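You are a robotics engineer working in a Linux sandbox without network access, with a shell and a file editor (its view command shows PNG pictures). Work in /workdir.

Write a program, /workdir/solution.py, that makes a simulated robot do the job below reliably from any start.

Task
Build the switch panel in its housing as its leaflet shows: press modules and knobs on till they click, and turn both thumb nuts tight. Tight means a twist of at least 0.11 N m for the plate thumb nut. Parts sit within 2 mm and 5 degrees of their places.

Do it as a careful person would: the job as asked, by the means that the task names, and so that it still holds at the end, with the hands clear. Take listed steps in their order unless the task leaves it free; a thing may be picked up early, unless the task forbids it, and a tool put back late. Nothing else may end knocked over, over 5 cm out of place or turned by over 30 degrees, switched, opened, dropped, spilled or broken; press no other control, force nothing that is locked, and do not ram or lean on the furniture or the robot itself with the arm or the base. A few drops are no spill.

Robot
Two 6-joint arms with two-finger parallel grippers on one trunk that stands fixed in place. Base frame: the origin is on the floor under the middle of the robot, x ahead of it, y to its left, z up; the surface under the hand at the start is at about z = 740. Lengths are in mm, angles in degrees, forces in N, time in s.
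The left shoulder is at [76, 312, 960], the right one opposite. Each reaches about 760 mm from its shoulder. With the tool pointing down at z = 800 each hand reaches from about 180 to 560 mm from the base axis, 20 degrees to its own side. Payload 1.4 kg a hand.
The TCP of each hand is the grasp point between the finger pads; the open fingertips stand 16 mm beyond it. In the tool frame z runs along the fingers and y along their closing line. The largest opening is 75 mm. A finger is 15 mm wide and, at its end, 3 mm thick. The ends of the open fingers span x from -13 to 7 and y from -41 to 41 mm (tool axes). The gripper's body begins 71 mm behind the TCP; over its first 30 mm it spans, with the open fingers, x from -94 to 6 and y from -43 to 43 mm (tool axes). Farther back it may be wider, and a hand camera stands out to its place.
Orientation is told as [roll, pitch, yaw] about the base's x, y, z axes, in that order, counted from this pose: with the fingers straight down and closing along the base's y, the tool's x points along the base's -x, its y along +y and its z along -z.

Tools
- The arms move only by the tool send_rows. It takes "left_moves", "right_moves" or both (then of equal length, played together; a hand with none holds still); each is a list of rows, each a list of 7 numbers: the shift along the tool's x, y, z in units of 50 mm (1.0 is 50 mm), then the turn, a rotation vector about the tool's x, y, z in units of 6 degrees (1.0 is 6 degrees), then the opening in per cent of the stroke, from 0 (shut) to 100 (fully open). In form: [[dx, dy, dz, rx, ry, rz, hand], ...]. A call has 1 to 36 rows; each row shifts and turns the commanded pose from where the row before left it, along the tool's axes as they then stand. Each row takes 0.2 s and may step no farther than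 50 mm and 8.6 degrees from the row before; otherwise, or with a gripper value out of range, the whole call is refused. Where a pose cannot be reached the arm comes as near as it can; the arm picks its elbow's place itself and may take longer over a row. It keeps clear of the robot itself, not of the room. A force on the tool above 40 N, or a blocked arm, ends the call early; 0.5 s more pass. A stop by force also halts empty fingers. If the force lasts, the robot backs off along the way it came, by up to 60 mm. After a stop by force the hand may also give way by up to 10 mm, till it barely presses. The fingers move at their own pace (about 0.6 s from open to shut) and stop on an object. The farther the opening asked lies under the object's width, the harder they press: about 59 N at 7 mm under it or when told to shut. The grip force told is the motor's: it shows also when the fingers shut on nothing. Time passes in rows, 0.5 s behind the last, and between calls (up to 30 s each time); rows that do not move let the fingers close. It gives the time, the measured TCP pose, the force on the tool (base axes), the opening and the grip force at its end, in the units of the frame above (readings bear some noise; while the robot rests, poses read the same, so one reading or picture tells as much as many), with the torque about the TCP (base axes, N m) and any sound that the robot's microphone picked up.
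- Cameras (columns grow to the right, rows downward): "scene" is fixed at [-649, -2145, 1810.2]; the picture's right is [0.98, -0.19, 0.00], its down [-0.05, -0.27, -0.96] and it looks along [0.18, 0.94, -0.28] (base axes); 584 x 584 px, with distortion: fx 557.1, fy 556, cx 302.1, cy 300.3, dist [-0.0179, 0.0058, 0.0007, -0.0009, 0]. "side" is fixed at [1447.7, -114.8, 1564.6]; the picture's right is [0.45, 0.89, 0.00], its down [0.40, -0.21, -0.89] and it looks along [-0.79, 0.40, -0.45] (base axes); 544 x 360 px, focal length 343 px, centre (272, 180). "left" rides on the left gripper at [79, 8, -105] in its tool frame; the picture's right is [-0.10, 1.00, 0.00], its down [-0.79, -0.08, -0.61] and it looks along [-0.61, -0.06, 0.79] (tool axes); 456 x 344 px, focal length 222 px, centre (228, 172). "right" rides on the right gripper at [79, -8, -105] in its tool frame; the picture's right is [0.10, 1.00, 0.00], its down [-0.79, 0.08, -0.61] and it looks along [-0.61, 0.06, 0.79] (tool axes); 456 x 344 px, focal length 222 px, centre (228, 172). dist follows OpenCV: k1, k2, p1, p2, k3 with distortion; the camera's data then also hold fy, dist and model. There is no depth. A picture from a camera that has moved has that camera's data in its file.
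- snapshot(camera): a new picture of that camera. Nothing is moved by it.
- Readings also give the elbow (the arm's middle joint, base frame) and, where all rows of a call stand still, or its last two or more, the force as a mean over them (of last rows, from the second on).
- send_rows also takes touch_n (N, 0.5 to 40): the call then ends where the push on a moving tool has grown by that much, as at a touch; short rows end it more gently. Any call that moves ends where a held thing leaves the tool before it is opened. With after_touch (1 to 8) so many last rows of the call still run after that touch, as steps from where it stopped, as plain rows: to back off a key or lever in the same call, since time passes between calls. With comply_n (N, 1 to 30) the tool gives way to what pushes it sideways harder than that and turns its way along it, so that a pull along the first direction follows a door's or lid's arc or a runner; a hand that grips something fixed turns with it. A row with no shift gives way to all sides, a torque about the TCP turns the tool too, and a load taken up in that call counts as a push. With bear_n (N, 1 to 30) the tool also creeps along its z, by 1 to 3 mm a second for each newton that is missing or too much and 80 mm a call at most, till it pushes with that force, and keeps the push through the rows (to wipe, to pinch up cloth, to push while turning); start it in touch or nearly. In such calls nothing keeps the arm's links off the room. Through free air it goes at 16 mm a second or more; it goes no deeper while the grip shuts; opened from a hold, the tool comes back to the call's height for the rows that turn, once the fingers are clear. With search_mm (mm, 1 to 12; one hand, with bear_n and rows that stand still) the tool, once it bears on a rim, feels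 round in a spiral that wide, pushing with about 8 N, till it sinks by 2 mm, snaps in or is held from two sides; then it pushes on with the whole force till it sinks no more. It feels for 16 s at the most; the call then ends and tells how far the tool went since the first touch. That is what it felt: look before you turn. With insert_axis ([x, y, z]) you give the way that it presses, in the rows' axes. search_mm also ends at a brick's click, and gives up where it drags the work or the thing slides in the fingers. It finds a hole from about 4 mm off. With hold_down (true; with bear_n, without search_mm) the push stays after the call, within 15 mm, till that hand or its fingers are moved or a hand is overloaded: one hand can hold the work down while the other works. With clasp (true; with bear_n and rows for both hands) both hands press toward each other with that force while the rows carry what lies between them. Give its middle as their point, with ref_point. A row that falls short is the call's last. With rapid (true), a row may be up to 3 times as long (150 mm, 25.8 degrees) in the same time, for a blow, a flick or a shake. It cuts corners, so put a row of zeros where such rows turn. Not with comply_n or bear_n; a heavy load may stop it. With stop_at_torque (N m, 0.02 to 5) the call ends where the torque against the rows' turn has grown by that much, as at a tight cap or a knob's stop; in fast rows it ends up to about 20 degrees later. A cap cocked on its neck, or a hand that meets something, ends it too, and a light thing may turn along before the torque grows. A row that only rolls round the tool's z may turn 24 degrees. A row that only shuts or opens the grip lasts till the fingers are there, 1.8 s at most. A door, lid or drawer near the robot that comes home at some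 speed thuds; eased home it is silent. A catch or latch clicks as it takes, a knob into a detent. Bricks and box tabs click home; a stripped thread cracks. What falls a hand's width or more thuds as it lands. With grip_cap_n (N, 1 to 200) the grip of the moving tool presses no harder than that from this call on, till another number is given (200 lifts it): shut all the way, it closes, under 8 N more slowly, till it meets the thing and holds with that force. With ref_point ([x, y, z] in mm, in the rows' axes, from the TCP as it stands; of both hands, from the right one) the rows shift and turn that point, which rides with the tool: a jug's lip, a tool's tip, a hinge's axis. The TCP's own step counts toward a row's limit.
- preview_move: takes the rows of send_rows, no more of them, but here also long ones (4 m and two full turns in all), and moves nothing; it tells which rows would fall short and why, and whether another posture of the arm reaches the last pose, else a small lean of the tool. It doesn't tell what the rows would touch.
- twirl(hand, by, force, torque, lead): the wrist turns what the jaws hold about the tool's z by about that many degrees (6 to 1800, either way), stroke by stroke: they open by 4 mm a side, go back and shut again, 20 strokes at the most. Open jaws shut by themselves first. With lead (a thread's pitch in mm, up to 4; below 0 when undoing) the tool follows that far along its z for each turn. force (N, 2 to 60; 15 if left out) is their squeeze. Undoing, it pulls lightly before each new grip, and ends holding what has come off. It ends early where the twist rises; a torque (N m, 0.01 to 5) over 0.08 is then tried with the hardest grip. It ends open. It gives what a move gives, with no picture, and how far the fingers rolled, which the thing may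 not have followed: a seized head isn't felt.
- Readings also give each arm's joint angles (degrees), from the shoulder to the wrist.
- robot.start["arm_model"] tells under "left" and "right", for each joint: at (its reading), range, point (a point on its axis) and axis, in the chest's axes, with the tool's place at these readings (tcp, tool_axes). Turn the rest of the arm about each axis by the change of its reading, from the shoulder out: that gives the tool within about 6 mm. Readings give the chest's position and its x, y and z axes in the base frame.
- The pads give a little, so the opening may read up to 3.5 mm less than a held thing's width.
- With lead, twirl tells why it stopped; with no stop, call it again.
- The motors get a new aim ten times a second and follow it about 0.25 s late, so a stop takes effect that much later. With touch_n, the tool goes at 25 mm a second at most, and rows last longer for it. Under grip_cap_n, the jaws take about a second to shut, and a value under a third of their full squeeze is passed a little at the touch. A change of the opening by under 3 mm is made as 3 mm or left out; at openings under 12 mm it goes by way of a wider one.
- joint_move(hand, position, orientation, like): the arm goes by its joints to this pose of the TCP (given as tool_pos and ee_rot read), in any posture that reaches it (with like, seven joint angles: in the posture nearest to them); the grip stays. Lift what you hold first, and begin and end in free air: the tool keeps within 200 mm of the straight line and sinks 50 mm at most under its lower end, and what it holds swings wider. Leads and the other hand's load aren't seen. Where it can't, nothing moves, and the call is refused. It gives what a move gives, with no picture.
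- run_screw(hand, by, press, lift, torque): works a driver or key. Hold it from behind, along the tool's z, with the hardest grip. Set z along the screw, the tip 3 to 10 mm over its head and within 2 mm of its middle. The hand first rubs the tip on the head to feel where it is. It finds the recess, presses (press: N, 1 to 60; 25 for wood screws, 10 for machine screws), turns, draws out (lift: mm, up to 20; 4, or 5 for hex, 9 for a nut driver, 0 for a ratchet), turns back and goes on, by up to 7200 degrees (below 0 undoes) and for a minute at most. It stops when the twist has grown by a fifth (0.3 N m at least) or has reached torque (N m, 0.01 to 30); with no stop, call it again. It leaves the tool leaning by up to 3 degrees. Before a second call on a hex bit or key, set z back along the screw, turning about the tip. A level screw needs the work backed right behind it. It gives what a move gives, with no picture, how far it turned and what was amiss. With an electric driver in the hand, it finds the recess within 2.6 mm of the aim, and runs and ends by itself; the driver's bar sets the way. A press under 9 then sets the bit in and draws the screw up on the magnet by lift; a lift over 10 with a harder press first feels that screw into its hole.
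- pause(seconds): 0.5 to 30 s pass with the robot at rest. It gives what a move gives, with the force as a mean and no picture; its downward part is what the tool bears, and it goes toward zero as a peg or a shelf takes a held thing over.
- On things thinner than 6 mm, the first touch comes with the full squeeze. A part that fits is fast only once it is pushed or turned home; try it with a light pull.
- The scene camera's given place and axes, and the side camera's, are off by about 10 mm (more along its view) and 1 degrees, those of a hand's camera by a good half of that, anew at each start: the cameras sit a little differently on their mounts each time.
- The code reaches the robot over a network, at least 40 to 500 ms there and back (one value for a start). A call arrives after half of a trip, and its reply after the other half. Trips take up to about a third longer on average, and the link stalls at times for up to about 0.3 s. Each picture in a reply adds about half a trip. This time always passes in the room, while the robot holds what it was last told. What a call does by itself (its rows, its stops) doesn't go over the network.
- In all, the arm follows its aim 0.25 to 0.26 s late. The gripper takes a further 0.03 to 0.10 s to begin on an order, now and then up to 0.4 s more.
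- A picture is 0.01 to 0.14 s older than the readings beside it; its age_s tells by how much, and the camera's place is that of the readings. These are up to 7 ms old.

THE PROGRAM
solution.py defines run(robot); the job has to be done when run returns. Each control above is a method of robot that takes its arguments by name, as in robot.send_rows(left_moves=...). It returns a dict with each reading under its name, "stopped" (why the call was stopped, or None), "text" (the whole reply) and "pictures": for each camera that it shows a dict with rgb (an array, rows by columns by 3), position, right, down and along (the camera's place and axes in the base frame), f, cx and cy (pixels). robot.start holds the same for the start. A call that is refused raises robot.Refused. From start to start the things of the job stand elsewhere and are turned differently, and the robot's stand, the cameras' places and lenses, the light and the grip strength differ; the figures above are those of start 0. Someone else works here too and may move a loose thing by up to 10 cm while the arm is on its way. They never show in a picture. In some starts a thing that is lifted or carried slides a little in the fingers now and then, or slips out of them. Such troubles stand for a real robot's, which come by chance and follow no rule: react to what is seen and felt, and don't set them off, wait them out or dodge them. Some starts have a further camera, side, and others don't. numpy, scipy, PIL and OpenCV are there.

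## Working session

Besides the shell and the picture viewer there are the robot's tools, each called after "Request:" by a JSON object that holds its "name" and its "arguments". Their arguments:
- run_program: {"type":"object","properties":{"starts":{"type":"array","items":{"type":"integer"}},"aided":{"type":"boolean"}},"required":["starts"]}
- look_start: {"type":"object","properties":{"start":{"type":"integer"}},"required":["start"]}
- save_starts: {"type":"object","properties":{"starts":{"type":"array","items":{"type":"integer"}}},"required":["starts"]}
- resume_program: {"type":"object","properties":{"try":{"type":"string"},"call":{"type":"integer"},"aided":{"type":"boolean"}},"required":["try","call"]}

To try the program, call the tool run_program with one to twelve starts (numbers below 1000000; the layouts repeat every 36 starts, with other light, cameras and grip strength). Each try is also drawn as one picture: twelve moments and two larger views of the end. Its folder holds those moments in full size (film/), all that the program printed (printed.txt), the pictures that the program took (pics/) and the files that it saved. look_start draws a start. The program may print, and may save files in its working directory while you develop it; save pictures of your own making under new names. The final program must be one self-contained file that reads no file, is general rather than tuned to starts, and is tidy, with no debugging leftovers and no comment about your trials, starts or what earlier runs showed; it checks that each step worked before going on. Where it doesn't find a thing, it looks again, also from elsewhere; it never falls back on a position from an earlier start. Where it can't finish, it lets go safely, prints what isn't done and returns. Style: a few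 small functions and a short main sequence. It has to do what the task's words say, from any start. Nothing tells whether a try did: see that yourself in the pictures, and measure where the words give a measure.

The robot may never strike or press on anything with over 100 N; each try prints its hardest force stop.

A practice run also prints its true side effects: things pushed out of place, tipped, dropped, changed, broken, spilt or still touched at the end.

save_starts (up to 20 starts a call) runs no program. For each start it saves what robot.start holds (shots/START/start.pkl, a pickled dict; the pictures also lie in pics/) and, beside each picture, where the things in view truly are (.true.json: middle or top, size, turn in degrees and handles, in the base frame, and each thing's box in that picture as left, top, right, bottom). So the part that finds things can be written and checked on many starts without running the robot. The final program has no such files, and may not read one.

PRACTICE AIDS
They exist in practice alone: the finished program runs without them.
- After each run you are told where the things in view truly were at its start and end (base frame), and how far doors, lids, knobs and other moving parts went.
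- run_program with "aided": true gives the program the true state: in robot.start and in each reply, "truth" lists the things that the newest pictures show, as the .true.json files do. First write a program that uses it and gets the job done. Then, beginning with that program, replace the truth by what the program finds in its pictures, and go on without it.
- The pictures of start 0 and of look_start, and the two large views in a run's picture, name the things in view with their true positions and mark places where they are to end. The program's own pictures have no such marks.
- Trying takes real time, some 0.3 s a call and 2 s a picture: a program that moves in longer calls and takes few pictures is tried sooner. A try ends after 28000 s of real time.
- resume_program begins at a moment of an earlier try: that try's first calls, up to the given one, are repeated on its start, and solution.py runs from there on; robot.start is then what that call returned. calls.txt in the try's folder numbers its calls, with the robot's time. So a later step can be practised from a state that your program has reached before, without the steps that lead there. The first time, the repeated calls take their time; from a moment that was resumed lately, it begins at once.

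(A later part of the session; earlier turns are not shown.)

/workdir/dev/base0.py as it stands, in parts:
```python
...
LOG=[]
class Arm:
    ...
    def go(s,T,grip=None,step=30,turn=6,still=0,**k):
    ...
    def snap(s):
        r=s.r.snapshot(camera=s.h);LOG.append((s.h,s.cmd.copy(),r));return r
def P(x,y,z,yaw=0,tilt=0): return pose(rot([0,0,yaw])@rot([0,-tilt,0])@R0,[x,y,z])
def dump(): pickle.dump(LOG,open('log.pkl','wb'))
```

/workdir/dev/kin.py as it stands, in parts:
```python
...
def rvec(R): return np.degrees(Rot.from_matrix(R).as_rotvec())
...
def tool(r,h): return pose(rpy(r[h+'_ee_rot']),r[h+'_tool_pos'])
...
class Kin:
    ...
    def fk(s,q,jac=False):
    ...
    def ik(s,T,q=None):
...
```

View /workdir/v/c.png

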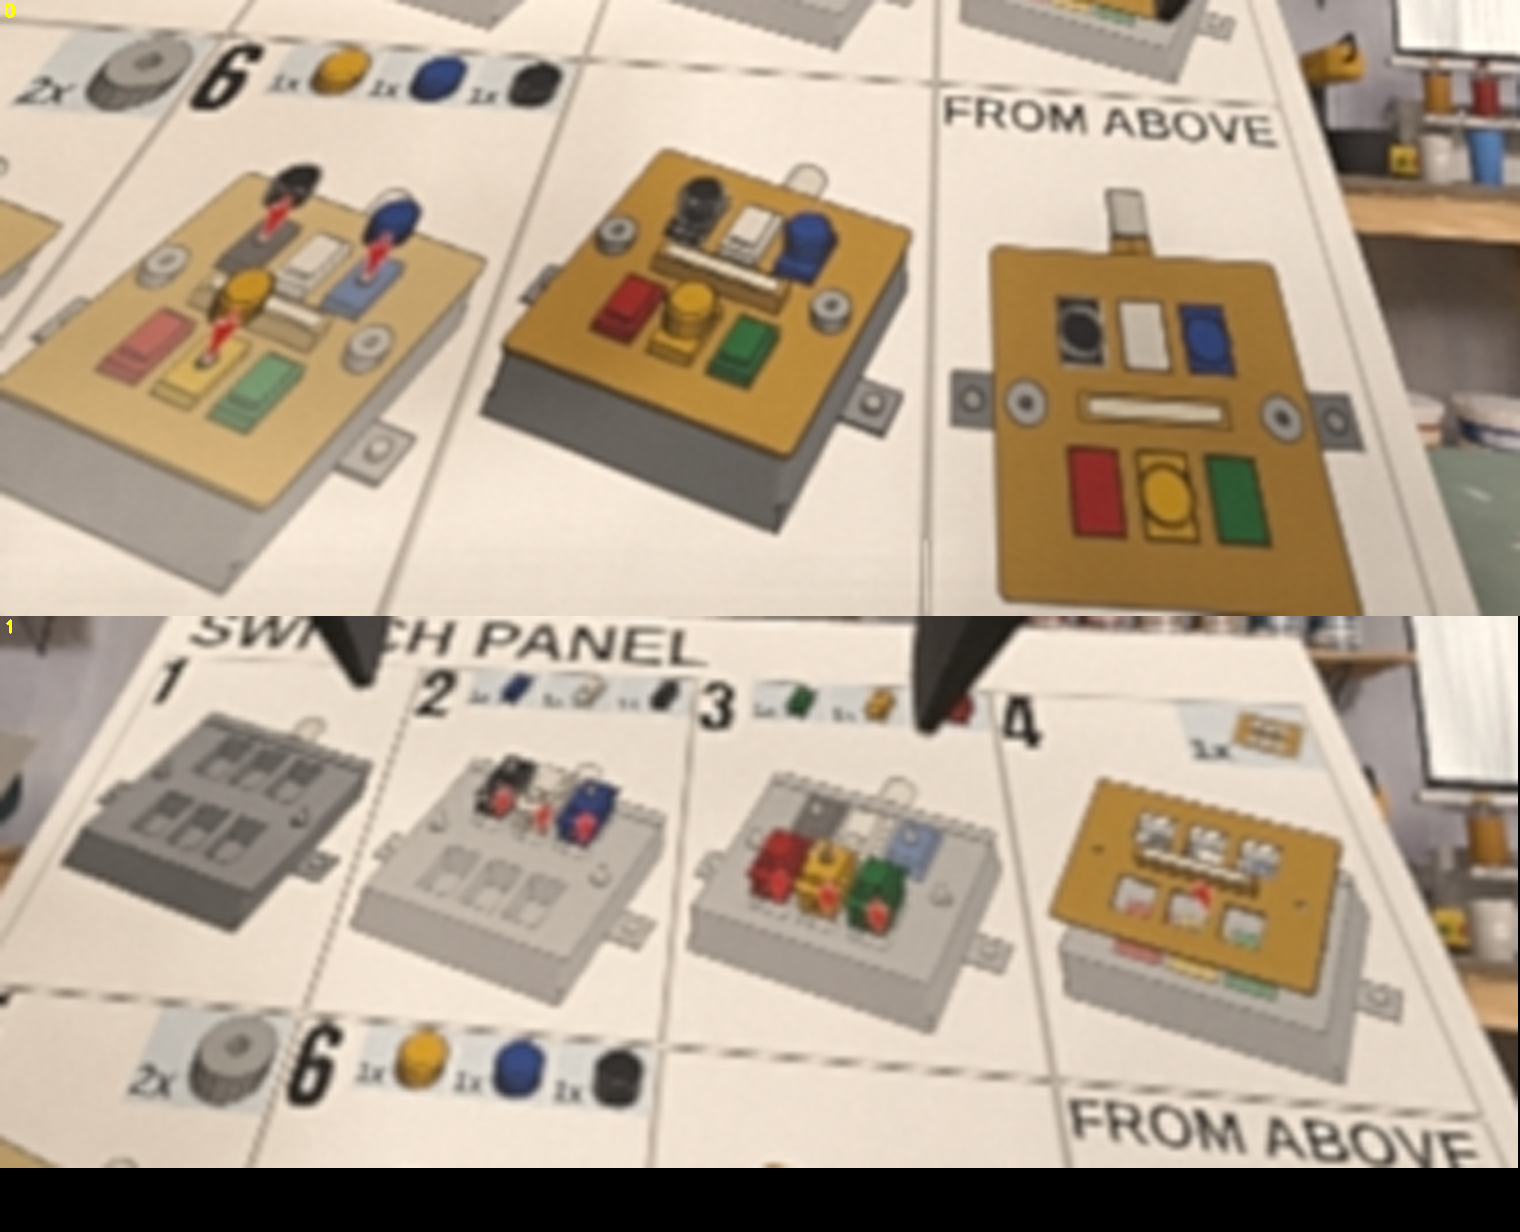

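View /workdir/v/d.png

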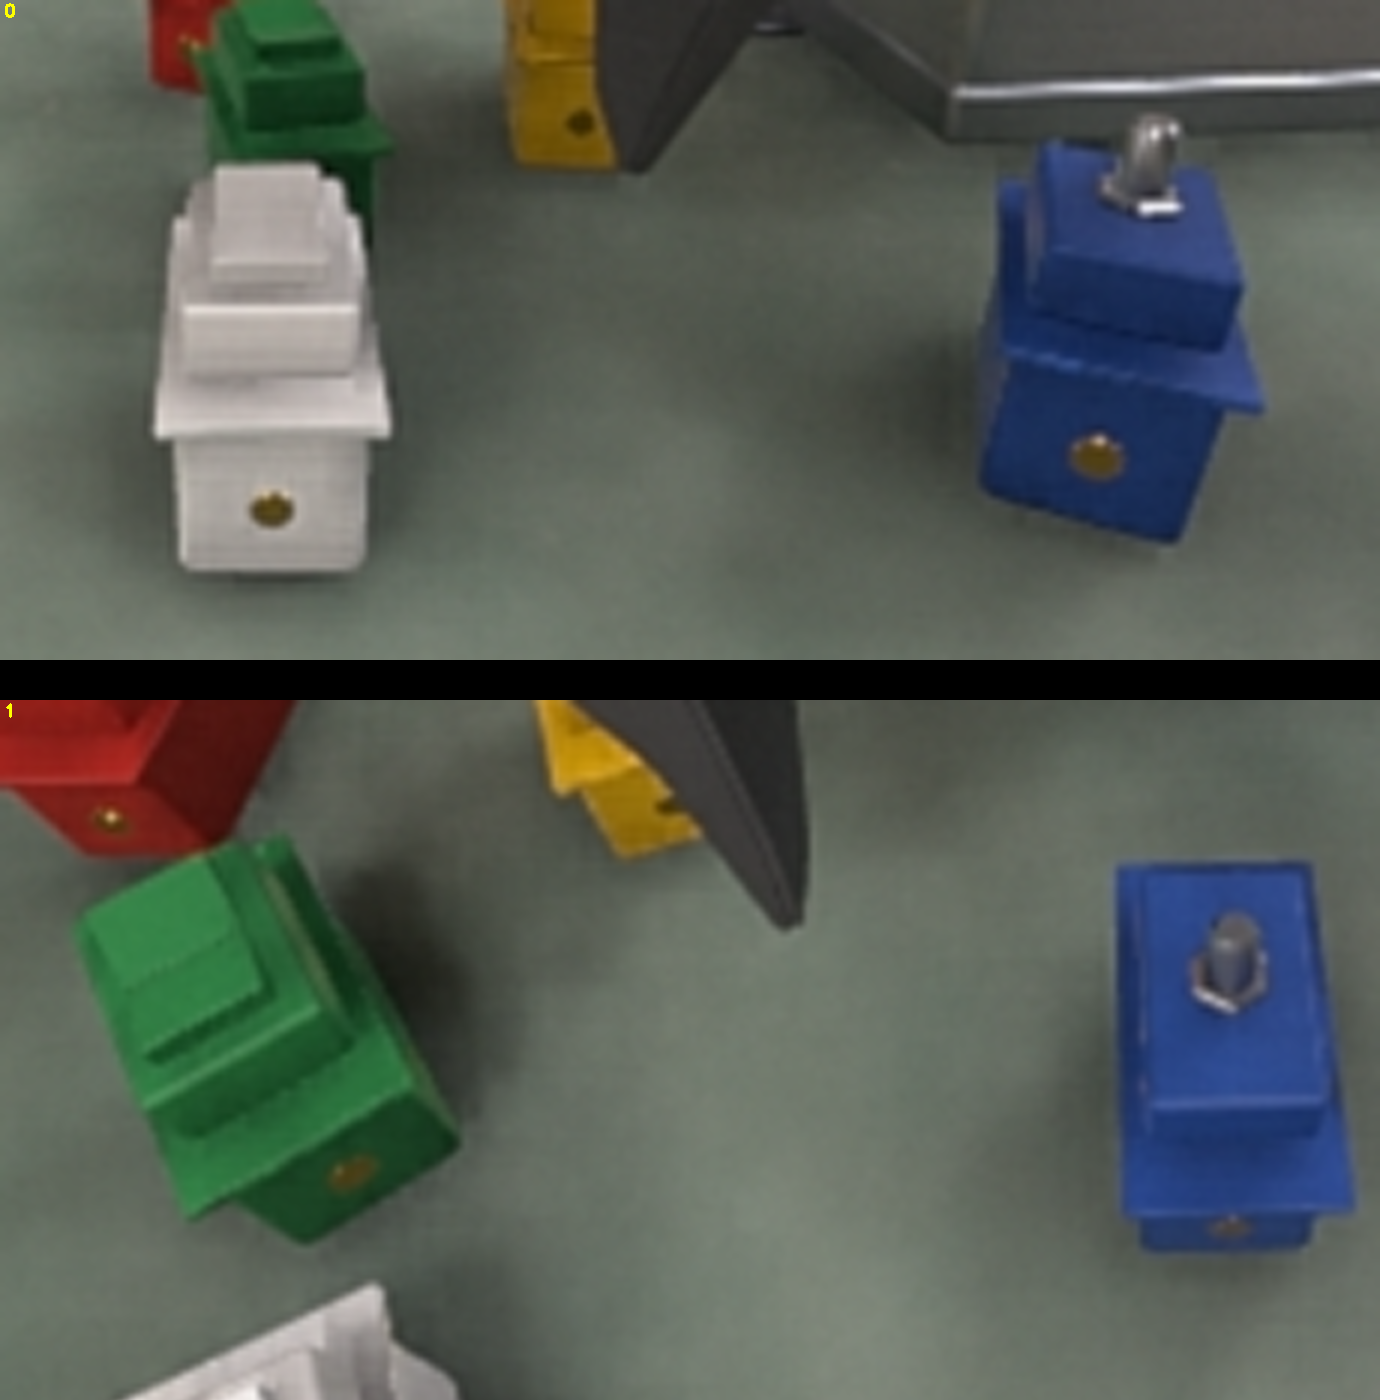

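```bash
cd /workdir/dev; cat > an1.py <<'E'
from kin import *
import pickle,sys
np.set_printoptions(precision=2,suppress=True,linewidth=190)
st=pickle.load(open(f'../shots/0/start.pkl','rb'))
L=pickle.load(open('../runs/004_start0/log.pkl','rb'))
K={h:Kin(st,h) for h in ['left','right']}
prev={}
for h,T,r in L:
    if 'time' not in r: continue
    k=K[h];q=np.array(r[h+'_joint angles'])[k.idx]
    M=tool(r,h);F,J,_=k.fk(q,True)
    qc,e=k.ik(T,q)
    J=J.copy();J[:3]*=180/np.pi/1000
    tau=J.T@np.r_[r[h+'_wrist_force'],r[h+'_moment']]
    print(h[0],'fkerr',F[:3,3]-M[:3,3],'e%.1f'%e,'u-q',qc-q,'tau',tau,'dq',np.round(q-prev.get(h,k.at)).astype(int))
    prev[h]=q
print(L[1][2]['truth'][0], L[1][2]['pictures']['right'].keys())
E
python3 an1.py
```

```text
r fkerr [-0.34 -0.08 -0.35] e0.0 u-q [-0.22  1.38  0.13 -0.81 -0.2  -0.44] tau [ 0.12 -0.71 -0.66 -0.01 -0.21  0.1 ] dq [-2  1  0 -2  0 -1]
r fkerr [ 0.04 -0.42 -0.12] e0.0 u-q [-0.16 -1.12  0.97 -3.07  1.26 -0.98] tau [ 0.95 -0.43 -2.04 -1.33 -0.49  0.21] dq [ -1  -6  23 -59  22 -10]
r fkerr [-0.   -0.55 -0.54] e0.0 u-q [-0.2   1.24 -1.13 -1.74 -0.93 -0.64] tau [-0.34  0.05  2.37  1.54  0.4  -0.13] dq [ -4  22 -18 -25  -6 -14]
r fkerr [-0.15  0.14  0.21] e0.0 u-q [-0.27 -0.65  0.69 -1.15  0.52  0.35] tau [-0.2  -0.26 -1.71 -0.93 -0.21 -0.02] dq [-8  0  1 -2  0  0]
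r fkerr [-0.44 -0.53 -0.18] e0.0 u-q [-0.45  0.82  0.83 -2.82  0.18  0.18] tau [ 0.81 -1.24 -1.03 -0.42 -0.19 -0.02] dq [ 0  8  1 -9  0  0]
r fkerr [-0.03  0.18  0.39] e0.0 u-q [-0.02  1.54 -0.52  0.91 -0.4  -0.32] tau [-0.81 -0.16  2.08  1.12  0.62 -0.14] dq [  9   6 -12   2   0   0]
r fkerr [ 0.21 -0.34 -0.17] e0.0 u-q [-0.    0.28  0.37  2.01 -1.1   0.27] tau [-0.59  2.16  3.13  2.14  0.2  -0.11] dq [-14  -1 -18  53  -8   3]
r fkerr [-0.53 -0.27 -0.29] e0.0 u-q [ 0.2  -1.87  0.97 -2.54 -0.36  0.44] tau [-0.3  -0.93 -3.24 -2.38  0.06  0.06] dq [  1  -4  22 -12   0   1]
r fkerr [-0.18  0.09 -0.54] e0.0 u-q [ 0.2  -1.7  -0.07  1.37 -0.74  0.57] tau [ 0.22 -0.11 -2.13 -1.95  0.01  0.07] dq [ 7 -4  4 17 -3  9]
r fkerr [-0.4   0.12 -0.56] e0.0 u-q [ 0.15  1.12 -1.55  1.51 -0.1   0.69] tau [ 0.02  1.4   3.37  2.49  0.1  -0.24] dq [ 13   5 -10   4   0   3]
r fkerr [0.13 0.25 0.68] e0.0 u-q [-0.44  0.43  1.62 -1.54 -0.98 -1.31] tau [-0.2   2.11  3.96  3.68  0.13  0.  ] dq [ -3  12 -33   1  -3 -21]
r fkerr [ 0.1  -0.02 -0.28] e0.0 u-q [-0.18 -1.08  0.22  1.87 -0.2  -0.9 ] tau [-0.1  -0.64 -2.31 -1.65  0.    0.07] dq [-31 -49  54  24  -1  -1]
l fkerr [-0.03  0.16 -0.54] e0.0 u-q [ 0.49  0.89 -1.34 -0.34  0.1   1.81] tau [-0.14  0.66  2.05  1.32  0.16 -0.12] dq [35  3  0 -2 -1 33]
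l fkerr [ 0.   -0.09  0.11] e0.0 u-q [ 0.24  1.31 -2.06 -2.    1.37 -1.03] tau [-0.57  0.55  2.5   1.52  0.38 -0.14] dq [ 25  26  -7 -80  21  14]
l fkerr [-0.14  0.11  0.04] e0.0 u-q [-0.27  0.95 -1.44 -1.41 -1.11 -0.88] tau [-0.2  -0.45  1.65  0.99  0.33 -0.04] dq [  0  14  -7 -10  -7  -5]
l fkerr [ 0.01 -0.06  0.11] e6.7 u-q [ 0.38  0.61  0.    4.33 -1.31  0.12] tau [-0.42  0.77  1.4   1.76  0.21 -0.13] dq [  3  23 -66  70  -9   0]
l fkerr [ 0.47 -0.25  0.13] e0.0 u-q [ 0.09 -0.42 -2.95  1.61 -0.57  0.35] tau [ 0.23 -0.63 -2.87 -2.86 -0.07  0.05] dq [  2 -11  32 -14   0   1]
l fkerr [-0.11 -0.42  0.39] e0.0 u-q [-0.01  1.39 -7.4   6.72 -1.05  0.03] tau [ 0.03  1.65  0.76 -0.24  0.03 -0.03] dq [-18 -13   6  24  -2   4]
l fkerr [ 0.09 -0.26 -0.25] e0.0 u-q [ 0.07 -0.67 -2.21  3.08 -0.7  -1.21] tau [ 0.62 -0.79 -2.79 -2.17 -0.2   0.11] dq [ 14  -6  26 -10  -2 -14]
l fkerr [ 0.01 -0.11  0.13] e0.0 u-q [ 0.04 -0.8  -2.49  3.29 -0.3   0.55] tau [ 0.26 -0.43 -2.69 -2.17 -0.11  0.02] dq [-18  -7  12  -5   0  10]
l fkerr [-0.04  0.38 -0.32] e0.0 u-q [ 0.31 -2.09 -1.97  2.15  0.63 -0.07] tau [-0.31 -0.36 -1.91 -1.14  0.12 -0.09] dq [  3 -27  42 -43   5   2]
l fkerr [ 0.1  -0.26 -0.17] e0.0 u-q [-0.31  3.09 -5.84  7.76 -0.4  -1.49] tau [ 0.11  0.63  2.03  1.28 -0.04  0.11] dq [-11  -2 -34  59  -5  -8]
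{'name': 'brass cover plate', 'centre': [590.0, -185.0, 760.0], 'size': [150.0, 150.0, 16.0], 'yaw': -90.0, 'tilt': 0, 'foot_top_z': [752.0, 768.0]} dict_keys(['position', 'right', 'down', 'along', 'f', 'cx', 'cy', 'age_s', 'rgb'])
```

```bash
cd /workdir/dev; cat > e2.py <<'E'
def run(robot):
    L=Arm(robot,'left')
    try:
        L.go(P(330,300,960,0,0))
        T=P(520,100,900,-10,35)
        r=L.go(T)
        print(robot.preview_move(left_moves=[[0,0,0,0,0,0,100]])['text'])
        print(robot.preview_move(left_moves=[[0,0,8,0,0,0,100]])['text'])
        for i in range(3): L.go(T)
        r=robot.pause(seconds=3);LOG.append(('left',T,r));print(r['text'])
        q0,e=L.K.ik(T)
        for j in range(6):
            for d in [1,2,3,4,5,4,3,2,1,0,-1,-2,-3,-4,-5,-4,-3,-2,-1,0]:
                q=q0.copy();q[j]+=d*(0.5 if j<3 else 1)
                L.go(L.K.fk(q),still=2)
    finally: dump()
E
cat kin.py base0.py e2.py > ../solution.py
```

```text
(no output)
```

Request:
{"name": "run_program", "arguments": {"starts": [0]}}

```text
start 0: the program ran to its end; ended at 166 s after 128 calls; force stops 0; side effects: none; picture: runs/005_start0/film.png
truly, at the start (base frame, mm): brass cover plate middle [590.0, -185.0, 760.0], turned -90.0 degrees; black dimmer module middle [630.0, 231.0, 764.0], turned -81.0 degrees; white switch module middle [404.0, 245.0, 760.0], turned -94.0 degrees; blue dimmer module middle [402.0, 132.0, 764.0], turned -121.0 degrees; red switch module middle [545.0, 242.0, 760.0], turned -122.0 degrees; yellow dimmer module middle [505.0, 175.0, 764.0], turned -99.0 degrees; green switch module middle [471.0, 237.0, 760.0], turned -83.0 degrees; plate thumb nut middle [415.0, -9.0, 755.0], turned -91.0 degrees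; plate thumb nut middle [425.0, -58.0, 755.0], turned -94.0 degrees; black dimmer knob middle [425.0, -110.0, 756.0], turned -90.0 degrees; blue dimmer knob middle [425.0, -162.0, 756.0], turned -90.0 degrees; yellow dimmer knob middle [425.0, -214.0, 756.0], turned -90.0 degrees; water pipe leaflet middle [420.0, 696.0, 873.0], turned 180.0 degrees
truly, at the end (base frame, mm): brass cover plate middle [590.0, -185.0, 760.0], turned -90.0 degrees; black dimmer module middle [630.0, 231.0, 764.0], turned -81.0 degrees; white switch module middle [404.0, 245.0, 760.0], turned -94.0 degrees; blue dimmer module middle [402.0, 132.0, 764.0], turned -121.0 degrees; red switch module middle [545.0, 242.0, 760.0], turned -122.0 degrees; yellow dimmer module middle [505.0, 175.0, 764.0], turned -99.0 degrees; green switch module middle [471.0, 237.0, 760.0], turned -83.0 degrees; plate thumb nut middle [415.0, -9.0, 755.0], turned -91.0 degrees; plate thumb nut middle [425.0, -58.0, 755.0], turned -94.0 degrees; black dimmer knob middle [425.0, -110.0, 756.0], turned -90.0 degrees; blue dimmer knob middle [425.0, -162.0, 756.0], turned -90.0 degrees; yellow dimmer knob middle [425.0, -214.0, 756.0], turned -90.0 degrees; switch panel leaflet middle [795.0, -42.0, 873.0], turned -88.0 degrees
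 899.63] err [-0.15 -2.05  4.27] [-0.93 -0.28 -0.59] F [-0.7, -0.2, 0.0] None []
left t 139.0 cmd [518.89  97.32 899.8 ] err [-0.49 -1.82  4.3 ] [-0.76 -0.39 -0.47] F [-1.1, 2.4, -0.5] None []
left t 140.3 cmd [520. 100. 900.] err [-0.3 -1.9  4.2] [-0.73 -0.38 -0.46] F [-2.9, 1.8, 0.4] None []
left t 141.6 cmd [519.87  99.24 900.  ] err [-0.27 -1.54  4.3 ] [-0.48 -0.44 -0.61] F [0.2, 0.2, 0.5] None []
left t 142.8 cmd [519.75  98.48 900.01] err [-0.05 -0.88  4.19] [-0.31 -0.49 -0.61] F [0.9, -0.4, 1.2] None []
left t 144.1 cmd [519.65  97.72 900.03] err [ 0.05 -0.52  4.27] [-0.3  -0.42 -0.63] F [0.9, -0.4, 0.7] None []
left t 145.4 cmd [519.55  96.96 900.06] err [-0.05 -0.66  4.04] [-0.37 -0.47 -0.61] F [1.5, -0.4, 0.6] None []
left t 146.7 cmd [519.47  96.2  900.09] err [-0.07 -0.4   4.11] [-0.36 -0.43 -0.53] F [0.0, 0.8, -0.3] None []
left t 147.9 cmd [519.55  96.96 900.06] err [-0.15 -1.06  4.14] [-0.93 -0.32  0.29] F [-1.3, 0.9, -0.1] None []
left t 149.2 cmd [519.65  97.72 900.03] err [-0.25 -1.62  4.07] [-0.94 -0.36  0.3 ] F [-2.0, 1.6, 0.6] None []
left t 150.5 cmd [519.75  98.48 900.01] err [-0.35 -1.98  3.89] [-0.94 -0.31  0.42] F [-2.3, 1.2, -0.1] None []
left t 151.8 cmd [519.87  99.24 900.  ] err [-0.37 -2.24  3.9 ] [-1.03 -0.26  0.39] F [-1.6, 0.0, 0.0] None []
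left t 153.1 cmd [520. 100. 900.] err [-0.4 -2.   3.6] [-1.05 -0.33  0.51] F [-1.0, 0.3, 0.1] None []
left t 154.4 cmd [520.14 100.76 900.  ] err [-0.24 -1.56  3.7 ] [-0.98 -0.33  0.49] F [-0.6, 0.6, 1.4] None []
left t 155.7 cmd [520.29 101.51 900.02] err [-0.19 -1.61  3.78] [-0.99 -0.33  0.41] F [-1.2, 0.5, 0.4] None []
left t 157.0 cmd [520.45 102.26 900.04] err [-0.25 -1.46  3.46] [-0.9  -0.26  0.39] F [-2.8, 2.7, 0.1] None []
left t 158.3 cmd [520.62 103.01 900.06] err [-0.52 -1.91  3.44] [-0.91 -0.28  0.41] F [-1.5, 0.5, 1.2] None []
left t 159.6 cmd [520.8  103.76 900.1 ] err [-0.5  -1.76  3.7 ] [-1.01 -0.29  0.37] F [-0.7, 0.6, 0.0] None []
left t 160.9 cmd [520.62 103.01 900.06] err [-0.32 -1.11  3.74] [-0.44 -0.4  -0.35] F [-1.6, 1.5, 0.1] None []
left t 162.1 cmd [520.45 102.26 900.04] err [-0.25 -0.76  3.66] [-0.19 -0.42 -0.7 ] F [-2.4, 1.1, 0.1] None []
left t 163.4 cmd [520.29 101.51 900.02] err [-0.09 -0.81  3.48] [-0.17 -0.4  -0.72] F [-1.1, 0.4, 0.0] None []
left t 164.7 cmd [520.14 100.76 900.  ] err [-0.34 -0.86  3.5 ] [-0.24 -0.37 -0.59] F [-1.5, 1.6, -0.8] None []
left t 166.0 cmd [520. 100. 900.] err [-0.2 -0.6  3.5] [-0.23 -0.36 -0.52] F [-1.0, 1.2, -0.1] None []
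```

```bash
cd /workdir/dev; grep -v "^left_\|^right_\|^chest" ../runs/005_start0/printed.txt | head -14 | cut -c1-500; cat > an2.py <<'E'
from kin import *
import pickle,sys
np.set_printoptions(precision=2,suppress=True,linewidth=190)
st=pickle.load(open(f'../shots/0/start.pkl','rb'))
L=pickle.load(open('../runs/005_start0/log.pkl','rb'))
k=Kin(st,'left')
U=[];Q=[];TA=[]
for h,T,r in L:
    q=np.array(r[h+'_joint angles'])[k.idx]
    M=tool(r,h);F,J,_=k.fk(q,True)
    qc,e=k.ik(T,q);q2,e=k.ik(M,q)
    J=J.copy();J[:3]*=180/np.pi/1000
    tau=J.T@np.r_[r[h+'_wrist_force'],r[h+'_moment']]
    U.append(qc);Q.append(q2);TA.append(tau)
U=np.array(U);Q=np.array(Q);TA=np.array(TA)
import cv2
S=np.full((900,1500,3),255,np.uint8)
for j in range(6):
    y0=75+150*j
    cv2.line(S,(0,y0),(1500,y0),(200,200,200))
    for A,c,sc in[(U[:,j]-U[1,j],(0,0,255),14),(Q[:,j]-U[1,j],(255,0,0),14),(TA[:,j],(0,160,0),20)]:
        cv2.polylines(S,[np.int32(np.c_[np.arange(len(A))*11.8,y0-A*sc])[1:]],False,c,1,16)
cv2.imwrite('../v/a.png',S)
for i in range(8): print(U[i]-Q[i],TA[i])
for j in range(6):
    s=slice(6+20*j,26+20*j);print(j,(U-Q)[s,j]);print('  ',TA[s,j])
E
python3 an2.py
```

```text
left t 2.0 cmd [330. 300. 960.] err [-7.4  0.6 -1.2] [-0.09  0.6  -1.1 ] F [-6.3, 0.9, -2.7] None []
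left t 5.0 cmd [520. 100. 900.] err [-6.3  3.8 -0.2] [ 0.15  1.29 -0.46] F [-7.6, 4.6, -2.4] None []
every row is in reach
left hand would fall short: row 1 (row 1: the arm is stretched; short by 165.0 mm and 0.0 degrees; no clear posture reaches the last pose from here)
left t 6.2 cmd [520. 100. 900.] err [-5.4  3.5  0.6] [ 0.01  1.01 -0.51] F [-6.9, 3.9, -0.3] None []
left t 7.0 cmd [520. 100. 900.] err [-5.4  3.5  0.6] [ 0.01  1.01 -0.51] F [-6.7, 4.3, -0.7] None []
left t 7.9 cmd [520. 100. 900.] err [-5.3  3.4  0.7] [-0.    0.91 -0.51] F [-6.7, 4.1, -0.6] None []
time: 11.6
left t 12.9 cmd [518.24  95.99 900.  ] err [-1.44  4.01  2.2 ] [-0.38  0.17 -0.29] F [0.2, 0.6, 1.0] None []
left t 14.2 cmd [516.44  92.   900.  ] err [-1.34  3.4   2.1 ] [-0.22  0.15 -0.27] F [-4.3, 3.9, 0.0] None []
left t 15.5 cmd [514.6   88.03 900.  ] err [-1.6   2.57  2.  ] [-0.3   0.16 -0.23] F [-4.2, 2.9, -0.6] None []
left t 16.7 cmd [512.74  84.07 900.  ] err [-1.34  2.93  2.2 ] [-0.22  0.15 -0.17] F [-4.9, 2.1, -0.9] None []
left t 18.0 cmd [510.83  80.13 900.  ] err [-0.23  4.47  2.4 ] [-0.24  0.05  0.03] F [-5.2, 3.2, -0.1] None []
left t 19.3 cmd [512.74  84.07 900.  ] err [-1.64  2.23  2.3 ] [-0.24  0.05 -0.27] F [-4.7, 2.6, 0.4] None []
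[ 0.    1.03 -1.57 -0.06  0.09  1.1 ] [-0.17  0.73  2.28  1.46  0.19 -0.1 ]
[ 0.31  0.7  -0.63 -1.24  0.77  0.41] [-0.52  1.76  3.44  2.3   0.16 -0.21]
[ 0.33  0.78 -0.69 -0.94  0.81  0.48] [-0.37  0.74  2.49  1.92  0.12 -0.15]
[ 0.33  0.78 -0.69 -0.94  0.81  0.48] [-0.58  0.91  2.6   1.94  0.19 -0.18]
[ 0.32  0.83 -0.79 -0.8   0.78  0.48] [-0.46  0.84  2.53  1.9   0.14 -0.2 ]
[ 0.32  0.77 -0.67 -0.86  0.79  0.48] [-0.71  0.43  1.86  1.5   0.19 -0.16]
[ 0.58  0.83 -0.77  0.02  0.83  0.49] [-0.25 -0.37 -0.21  0.03  0.06 -0.08]
[ 0.45  0.72 -0.61 -0.08  0.62  0.46] [-0.85  0.37  1.63  1.29  0.31 -0.19]
0 [ 0.58  0.45  0.36  0.38  0.58  0.28 -0.05 -0.01 -0.1  -0.18 -0.08 -0.17 -0.17 -0.11 -0.22  0.08  0.47  0.65  0.5   0.41]
   [-0.25 -0.85 -0.33  0.17 -0.31 -0.11  0.42  0.13  0.4   0.84  0.19  0.31  0.12  0.43  0.24  0.06 -0.52 -0.84 -0.15 -0.36]
1 [ 1.1   0.97  1.08  1.04  1.13  0.6   0.11 -0.35 -0.83 -1.29 -1.54 -1.61 -1.32 -1.67 -1.39 -0.9  -0.37  0.1   0.61  0.99]
   [-0.59  0.35  0.32 -0.07  0.13 -0.53  0.16  0.29  1.05  0.93  0.52  1.06  0.45  0.91  0.27  1.16 -0.56 -0.53 -0.52 -0.54]
2 [-0.15  0.34 -0.06  0.17 -0.08 -0.58 -1.06 -1.39 -1.49 -1.44 -1.46 -0.48 -0.88 -0.84 -1.15 -0.7  -0.28  0.33  0.38  0.23]
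   [-1.45 -0.98  0.01 -1.43 -1.06  0.35  1.81  2.75  3.22  2.44  2.72  2.36  2.02  2.08  1.73  0.1  -0.46 -0.97 -1.34 -0.22]
3 [ 0.76  0.71  1.23  0.64  0.64 -0.34 -0.37 -0.79 -0.85 -0.27 -0.55 -0.46 -0.95 -1.27 -1.29 -0.14  0.74  0.43  1.26  0.67]
   [-0.06  0.16 -0.53  0.1   0.   -0.19 -0.63  0.06  0.05 -0.4  -0.27 -0.4   0.56  0.94  0.96  0.47  0.34  0.56 -0.63 -0.14]
4 [ 0.72  0.82  0.77  0.98  0.82 -0.24 -0.55 -0.67 -0.52 -0.48 -0.54 -0.61 -0.62 -0.55 -0.54  0.31  0.56  0.98  0.7   0.67]
   [-0.14  0.02 -0.1   0.22  0.19  0.21  0.14  0.15  0.12  0.07  0.11  0.03 -0.03  0.19  0.21  0.05 -0.03 -0.15  0.21 -0.  ]
5 [ 0.35  0.47  0.53  0.47  0.42 -0.57 -0.64 -0.8  -0.82 -0.91 -0.82 -0.75 -0.7  -0.78 -0.75  0.14  0.57  0.6   0.45  0.4 ]
   [-0.07 -0.06 -0.07 -0.06 -0.09 -0.02  0.02  0.03  0.09  0.07  0.05  0.1  -0.05  0.06  0.04 -0.09 -0.1  -0.09 -0.12 -0.13]
```

View /workdir/v/a.png

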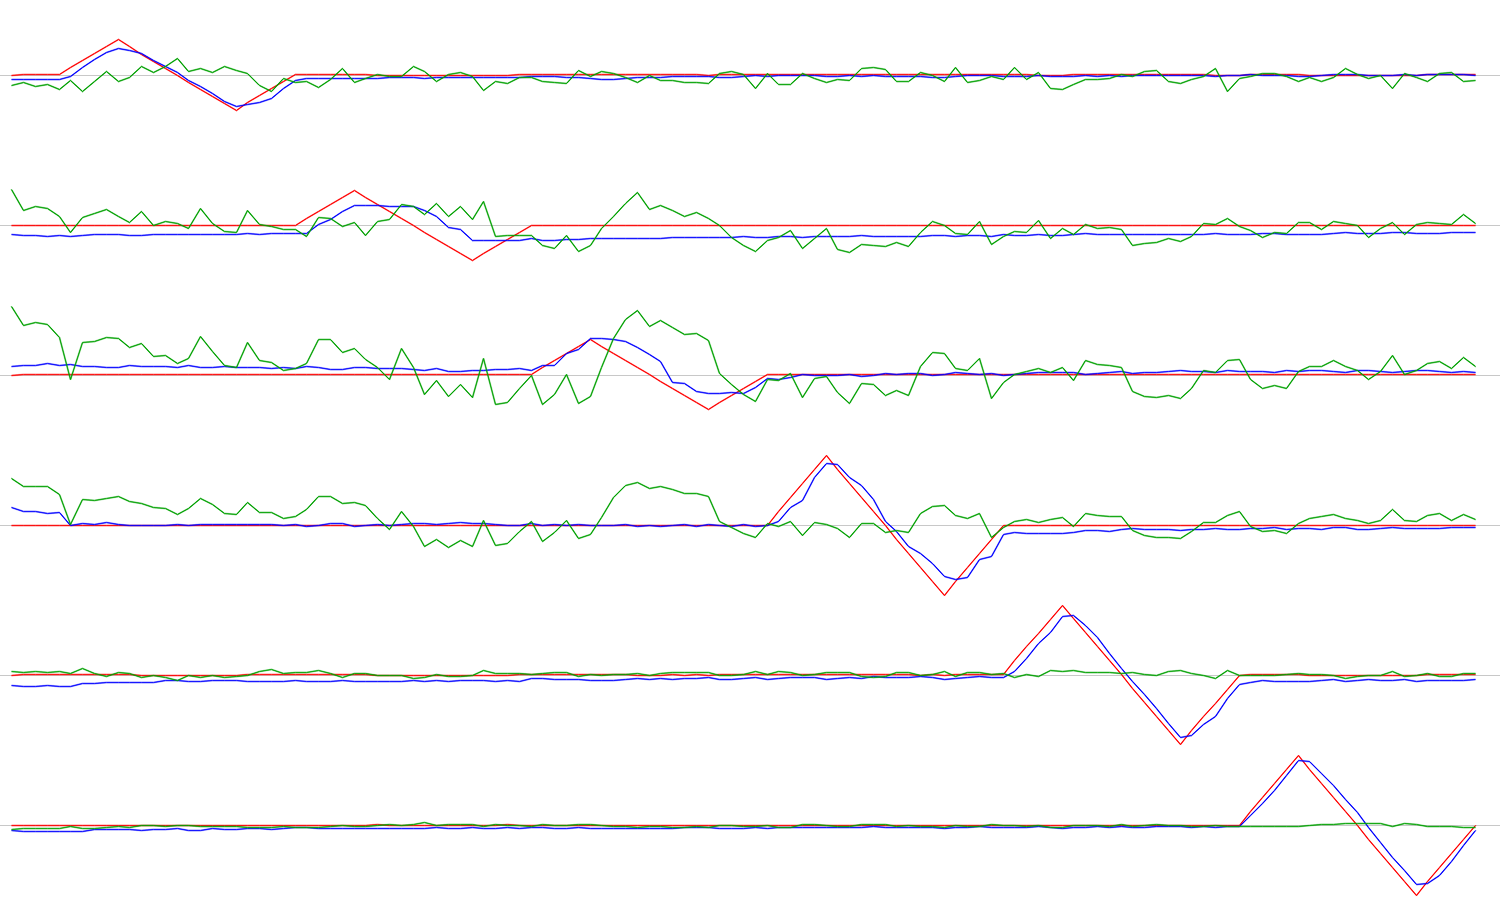

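```bash
cd /workdir/dev; cat >> base0.py <<'E'
def qrows(s,qs,**k):
    out=[];A=s.cmd
    for q in qs:
        B=s.K.fk(q);D=np.linalg.inv(A)@B;A=B
        out.append([float(x) for x in (*(D[:3,3]/50),*(rvec(D[:3,:3])/6),s.grip)])
    r=s.r.send_rows(**{s.h+'_moves':out},**k);s.cmd=A;s.last=r
    return r
def qread(s,r=None):
    r=r or s.last
    return s.K.ik(tool(r,s.h),np.array(r[s.h+'_joint angles'])[s.K.idx])[0]
Arm.qrows=qrows;Arm.qread=qread
E
cat > e3.py <<'E'
def run(robot):
    L=Arm(robot,'left');rng=np.random.default_rng(0)
    try:
        L.go(P(330,300,960,0,0))
        T=P(540,100,900,-10,35)
        r=L.go(T)
        q0,e=L.K.ik(T)
        D=np.array([0.35,1.3,0.85,0.85,0.7,0.65])*[1,1,1,-1,1,1]
        def dith(a0,a1,n,hold=1):
            return [q0+D*a*(-1)**i for i,a in enumerate(np.linspace(a0,a1,n)) for _ in range(hold)]+[q0]
        modes={'none':[q0],'a2.5_n12':dith(2.5,0.8,12),'a2_n8h2':dith(2,.7,8,2),'a2.5_n24':dith(2.5,0.8,24),'a1.6_n16h2':dith(1.6,.7,16,2),'a3_n6':dith(3,1,6),'a1.6_n12':dith(1.6,.8,12)}
        for name,seq in modes.items():
            E=[];C=[]
            for t in range(8):
                d=rng.choice([-1,1],6)*2.2
                L.qrows([q0+d/2,q0+d,q0+d,q0+d/2,q0])
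                r=L.qrows(seq,rapid=True)
                E.append(L.qread()-q0);C.append(tool(r,'left')[:3,3]-T[:3,3])
            print('##',name,'mean',np.mean(E,0),'sd',np.std(E,0),'cart',np.mean(C,0),np.std(C,0))
        T=P(560,370,790,0,35)
        L.go(P(560,370,900,0,35),grip=0);L.go(T)
        for z in range(770,690,-6):
            r=L.go(P(560,370,z,0,35),still=3)
            print('##',z,r['left_tool_pos'],r['left_wrist_force'],r['left_moment'],L.K.ik(L.cmd,L.qread())[0]-L.qread())
            if r['left_wrist_force'][2]>22:break
        L.go(P(500,370,900,0,35))
    finally: dump()
E
cat kin.py base0.py e3.py > ../solution.py
```

```text
(no output)
```

Request:
{"name": "run_program", "arguments": {"starts": [0]}}

```text
start 0: the program ran to its end; ended at 335 s after 128 calls; force stops 0; side effects: none; picture: runs/006_start0/film.png
truly, at the start (base frame, mm): brass cover plate middle [590.0, -185.0, 760.0], turned -90.0 degrees; black dimmer module middle [630.0, 231.0, 764.0], turned -81.0 degrees; white switch module middle [404.0, 245.0, 760.0], turned -94.0 degrees; blue dimmer module middle [402.0, 132.0, 764.0], turned -121.0 degrees; red switch module middle [545.0, 242.0, 760.0], turned -122.0 degrees; yellow dimmer module middle [505.0, 175.0, 764.0], turned -99.0 degrees; green switch module middle [471.0, 237.0, 760.0], turned -83.0 degrees; plate thumb nut middle [415.0, -9.0, 755.0], turned -91.0 degrees; plate thumb nut middle [425.0, -58.0, 755.0], turned -94.0 degrees; black dimmer knob middle [425.0, -110.0, 756.0], turned -90.0 degrees; blue dimmer knob middle [425.0, -162.0, 756.0], turned -90.0 degrees; yellow dimmer knob middle [425.0, -214.0, 756.0], turned -90.0 degrees; water pipe leaflet middle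 [420.0, 696.0, 873.0], turned 180.0 degrees
truly, at the end (base frame, mm): brass cover plate middle [590.0, -185.0, 760.0], turned -90.0 degrees; black dimmer module middle [630.0, 231.0, 764.0], turned -81.0 degrees; white switch module middle [404.0, 245.0, 760.0], turned -94.0 degrees; blue dimmer module middle [402.0, 132.0, 764.0], turned -121.0 degrees; red switch module middle [545.0, 242.0, 760.0], turned -122.0 degrees; yellow dimmer module middle [505.0, 175.0, 764.0], turned -99.0 degrees; green switch module middle [471.0, 237.0, 760.0], turned -83.0 degrees; plate thumb nut middle [415.0, -9.0, 755.0], turned -91.0 degrees; plate thumb nut middle [425.0, -58.0, 755.0], turned -94.0 degrees; black dimmer knob middle [425.0, -110.0, 756.0], turned -90.0 degrees; blue dimmer knob middle [425.0, -162.0, 756.0], turned -90.0 degrees; yellow dimmer knob middle [425.0, -214.0, 756.0], turned -90.0 degrees; water pipe leaflet middle [420.0, 696.0, 873.0], turned 180.0 degrees
.6, -1.2, -1.7] None []
left t 316.9 cmd [560. 370. 790.] err [-2.7  1.9  4.6] [-0.09  0.8   0.74] F [0.4, -0.6, 2.8] None []
left t 318.4 cmd [560. 370. 770.] err [3.7 3.2 7.9] [ 0.08 -0.5   0.76] F [0.9, -0.1, 2.5] None []
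## 770 [563.7, 373.2, 777.9] [0.9, -0.1, 2.5] [0.01, 0.08, 0.04] [ 0.23  0.57  0.9  -0.92 -0.31 -0.43]
left t 319.9 cmd [560. 370. 764.] err [ 5.4  3.2 10.4] [ 0.17 -0.8   0.72] F [0.1, 0.5, 3.1] None []
## 764 [565.4, 373.2, 774.4] [0.1, 0.5, 3.1] [0.0, 0.09, 0.01] [ 0.19  0.77  1.09 -1.   -0.34 -0.41]
left t 321.4 cmd [560. 370. 758.] err [4.6 2.9 9.8] [ 0.17 -0.8   0.72] F [1.0, -0.6, 3.2] None []
## 758 [564.6, 372.9, 767.8] [1.0, -0.6, 3.2] [-0.05, 0.1, 0.06] [ 0.16  0.86  0.74 -0.75 -0.35 -0.43]
left t 322.8 cmd [560. 370. 752.] err [ 4.7  3.1 10.1] [ 0.17 -0.9   0.72] F [0.4, 1.0, 3.0] None []
## 752 [564.7, 373.1, 762.1] [0.4, 1.0, 3.0] [0.01, 0.08, 0.03] [ 0.19  0.95  0.62 -0.62 -0.32 -0.42]
left t 324.4 cmd [560. 370. 746.] err [ 4.5  2.7 12.5] [ 0.17 -0.8   0.72] F [-0.2, -0.1, 4.6] None []
## 746 [564.5, 372.7, 758.5] [-0.2, -0.1, 4.6] [-0.01, 0.14, 0.07] [ 0.14  1.32  0.65 -1.12 -0.36 -0.45]
left t 325.8 cmd [560. 370. 740.] err [ 4.6  3.7 17.7] [ 0.17 -0.8   0.82] F [-4.6, -0.7, 8.9] None []
## 740 [564.6, 373.7, 757.7] [-4.6, -0.7, 8.9] [-0.02, 0.2, 0.04] [ 0.25  2.04  0.75 -1.94 -0.36 -0.44]
left t 327.3 cmd [560. 370. 734.] err [ 4.6  3.7 23.3] [ 0.17 -0.8   0.82] F [-6.8, -1.1, 11.7] None []
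## 734 [564.6, 373.7, 757.3] [-6.8, -1.1, 11.7] [0.0, 0.23, 0.05] [ 0.25  2.88  0.74 -2.77 -0.36 -0.44]
left t 328.8 cmd [560. 370. 728.] err [ 4.6  3.4 28.8] [ 0.09 -0.9   0.76] F [-7.5, -1.6, 14.7] None []
## 728 [564.6, 373.4, 756.8] [-7.5, -1.6, 14.7] [0.01, 0.25, 0.05] [ 0.26  3.76  0.57 -3.4  -0.24 -0.45]
left t 330.3 cmd [560. 370. 722.] err [ 4.5  3.5 34.4] [ 0.09 -0.9   0.76] F [-10.1, -1.7, 17.7] None []
## 722 [564.5, 373.5, 756.4] [-10.1, -1.7, 17.7] [-0.01, 0.28, 0.05] [ 0.27  4.65  0.48 -4.18 -0.23 -0.43]
left t 331.8 cmd [560. 370. 716.] err [ 4.6  3.3 39.7] [ 0.09 -0.9   0.76] F [-14.7, -2.3, 21.5] None []
## 716 [564.6, 373.3, 755.7] [-14.7, -2.3, 21.5] [0.05, 0.2, 0.04] [ 0.24  5.47  0.39 -4.93 -0.25 -0.46]
left t 333.3 cmd [560. 370. 710.] err [ 4.7  3.  45.2] [ 0.  -0.8  0.7] F [-18.8, -2.8, 24.6] None []
## 710 [564.7, 373.0, 755.2] [-18.8, -2.8, 24.6] [0.05, 0.13, 0.03] [ 0.23  6.3   0.43 -5.9  -0.17 -0.45]
left t 335.4 cmd [500. 370. 900.] err [ 4.3 -0.8 -6.7] [ 0.08 -0.5   0.76] F [2.4, -0.4, -2.3] None []
```

```bash
cd /workdir; grep "##" runs/006_start0/printed.txt
```

```text
## none mean [-0.12  0.34 -0.12  0.28  0.05  0.04] sd [0.26 0.82 0.73 0.86 0.66 0.66] cart [-0.46  1.47 -2.66] [3.92 3.05 9.95]
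## a2.5_n12 mean [-0.1   0.19  0.65 -0.12 -0.04  0.04] sd [0.16 0.44 0.36 0.26 0.11 0.21] cart [-2.36  1.93 -5.38] [1.19 1.3  3.75]
## a2_n8h2 mean [-0.27 -0.03  0.72 -0.33 -0.2  -0.11] sd [0.2  0.37 0.58 0.29 0.11 0.21] cart [-1.23  2.72 -3.53] [1.9  1.7  3.55]
## a2.5_n24 mean [-0.25 -0.    0.34  0.07 -0.14 -0.02] sd [0.15 0.25 0.29 0.23 0.11 0.15] cart [-1.02  2.54 -2.16] [0.84 1.25 2.14]
## a1.6_n16h2 mean [-0.38 -0.19  0.63 -0.1  -0.21 -0.13] sd [0.14 0.32 0.44 0.24 0.15 0.11] cart [-1.13  3.75 -2.04] [1.33 1.01 2.69]
## a3_n6 mean [-0.22  0.14  0.75 -0.28  0.05  0.12] sd [0.14 0.35 0.8  0.53 0.12 0.13] cart [-1.69  3.   -5.29] [1.8  1.41 3.39]
## a1.6_n12 mean [-0.33  0.3   0.4  -0.16 -0.07  0.17] sd [0.11 0.41 0.34 0.29 0.2  0.26] cart [-0.47  3.14 -4.74] [1.41 0.91 4.45]
## 770 [563.7, 373.2, 777.9] [0.9, -0.1, 2.5] [0.01, 0.08, 0.04] [ 0.23  0.57  0.9  -0.92 -0.31 -0.43]
## 764 [565.4, 373.2, 774.4] [0.1, 0.5, 3.1] [0.0, 0.09, 0.01] [ 0.19  0.77  1.09 -1.   -0.34 -0.41]
## 758 [564.6, 372.9, 767.8] [1.0, -0.6, 3.2] [-0.05, 0.1, 0.06] [ 0.16  0.86  0.74 -0.75 -0.35 -0.43]
## 752 [564.7, 373.1, 762.1] [0.4, 1.0, 3.0] [0.01, 0.08, 0.03] [ 0.19  0.95  0.62 -0.62 -0.32 -0.42]
## 746 [564.5, 372.7, 758.5] [-0.2, -0.1, 4.6] [-0.01, 0.14, 0.07] [ 0.14  1.32  0.65 -1.12 -0.36 -0.45]
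## 740 [564.6, 373.7, 757.7] [-4.6, -0.7, 8.9] [-0.02, 0.2, 0.04] [ 0.25  2.04  0.75 -1.94 -0.36 -0.44]
## 734 [564.6, 373.7, 757.3] [-6.8, -1.1, 11.7] [0.0, 0.23, 0.05] [ 0.25  2.88  0.74 -2.77 -0.36 -0.44]
## 728 [564.6, 373.4, 756.8] [-7.5, -1.6, 14.7] [0.01, 0.25, 0.05] [ 0.26  3.76  0.57 -3.4  -0.24 -0.45]
## 722 [564.5, 373.5, 756.4] [-10.1, -1.7, 17.7] [-0.01, 0.28, 0.05] [ 0.27  4.65  0.48 -4.18 -0.23 -0.43]
## 716 [564.6, 373.3, 755.7] [-14.7, -2.3, 21.5] [0.05, 0.2, 0.04] [ 0.24  5.47  0.39 -4.93 -0.25 -0.46]
## 710 [564.7, 373.0, 755.2] [-18.8, -2.8, 24.6] [0.05, 0.13, 0.03] [ 0.23  6.3   0.43 -5.9  -0.17 -0.45]
```

```bash
cd /workdir/dev; cat >> base0.py <<'E'
def gq(s,T,grip=None):
    q,e=s.K.ik(T,s.qread())
    if e>1: print('UNREACH',T[:3,3],e);return False
    s.go(T,grip);return True
Arm.gq=gq
E
cat > e4.py <<'E'
def run(robot):
    R=Arm(robot,'right');L=Arm(robot,'left')
    try:
        R.go(P(330,-300,900,0,0));L.go(P(330,300,900,0,0))
        for A,y in((L,400),(R,-330)):
            A.go(P(300,y,850,0,0))
            for g in (100,66,33,0):
                A.go(A.cmd,grip=g,still=4);A.snap()
            A.go(A.cmd,grip=100)
        L.go(P(400,200,920,0,0))
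        for p in [(480,60,900,-20,10),(520,40,870,-25,15),(560,30,860,-20,25),(580,20,850,0,35),(540,80,830,-40,20),(560,10,830,-10,30),(620,0,840,-10,45),(520,20,880,-60,20)]:
            if L.gq(P(*p)): L.snap()
        L.go(P(450,200,900,0,0))
        for p in [(400,132,810,-30,10),(400,132,800,0,30),(395,132,800,-70,20),(410,245,800,-5,25),(400,250,810,40,15),(400,245,800,-50,30),(505,175,820,-10,20),(630,231,810,10,35),(600,231,830,-30,25),(545,242,815,-32,20)]:
            if L.gq(P(*p)): L.snap()
        L.go(P(400,200,900,0,0))
        R.go(P(400,-200,900,0,0))
        for p in [(500,-185,860,0,5),(560,-185,830,10,20),(560,-185,810,50,25),(540,-185,830,90,10),(540,-150,830,-40,20),(425,-160,800,0,0),(425,-110,790,20,25),(425,-35,790,20,0),(415,-35,785,30,25),(520,-40,870,25,15),(560,-10,850,20,28),(560,-50,830,40,25)]:
            if R.gq(P(*p)): R.snap()
        R.go(P(400,-100,900,0,0))
        R.go(P(420,-90,920,0,30),grip=27)
        L.go(P(420,110,930,-85,45));L.snap()
        L.go(P(440,30,890,-85,50));L.snap()
    finally: dump()
E
cat kin.py base0.py e4.py > ../solution.py
```

```text
(no output)
```

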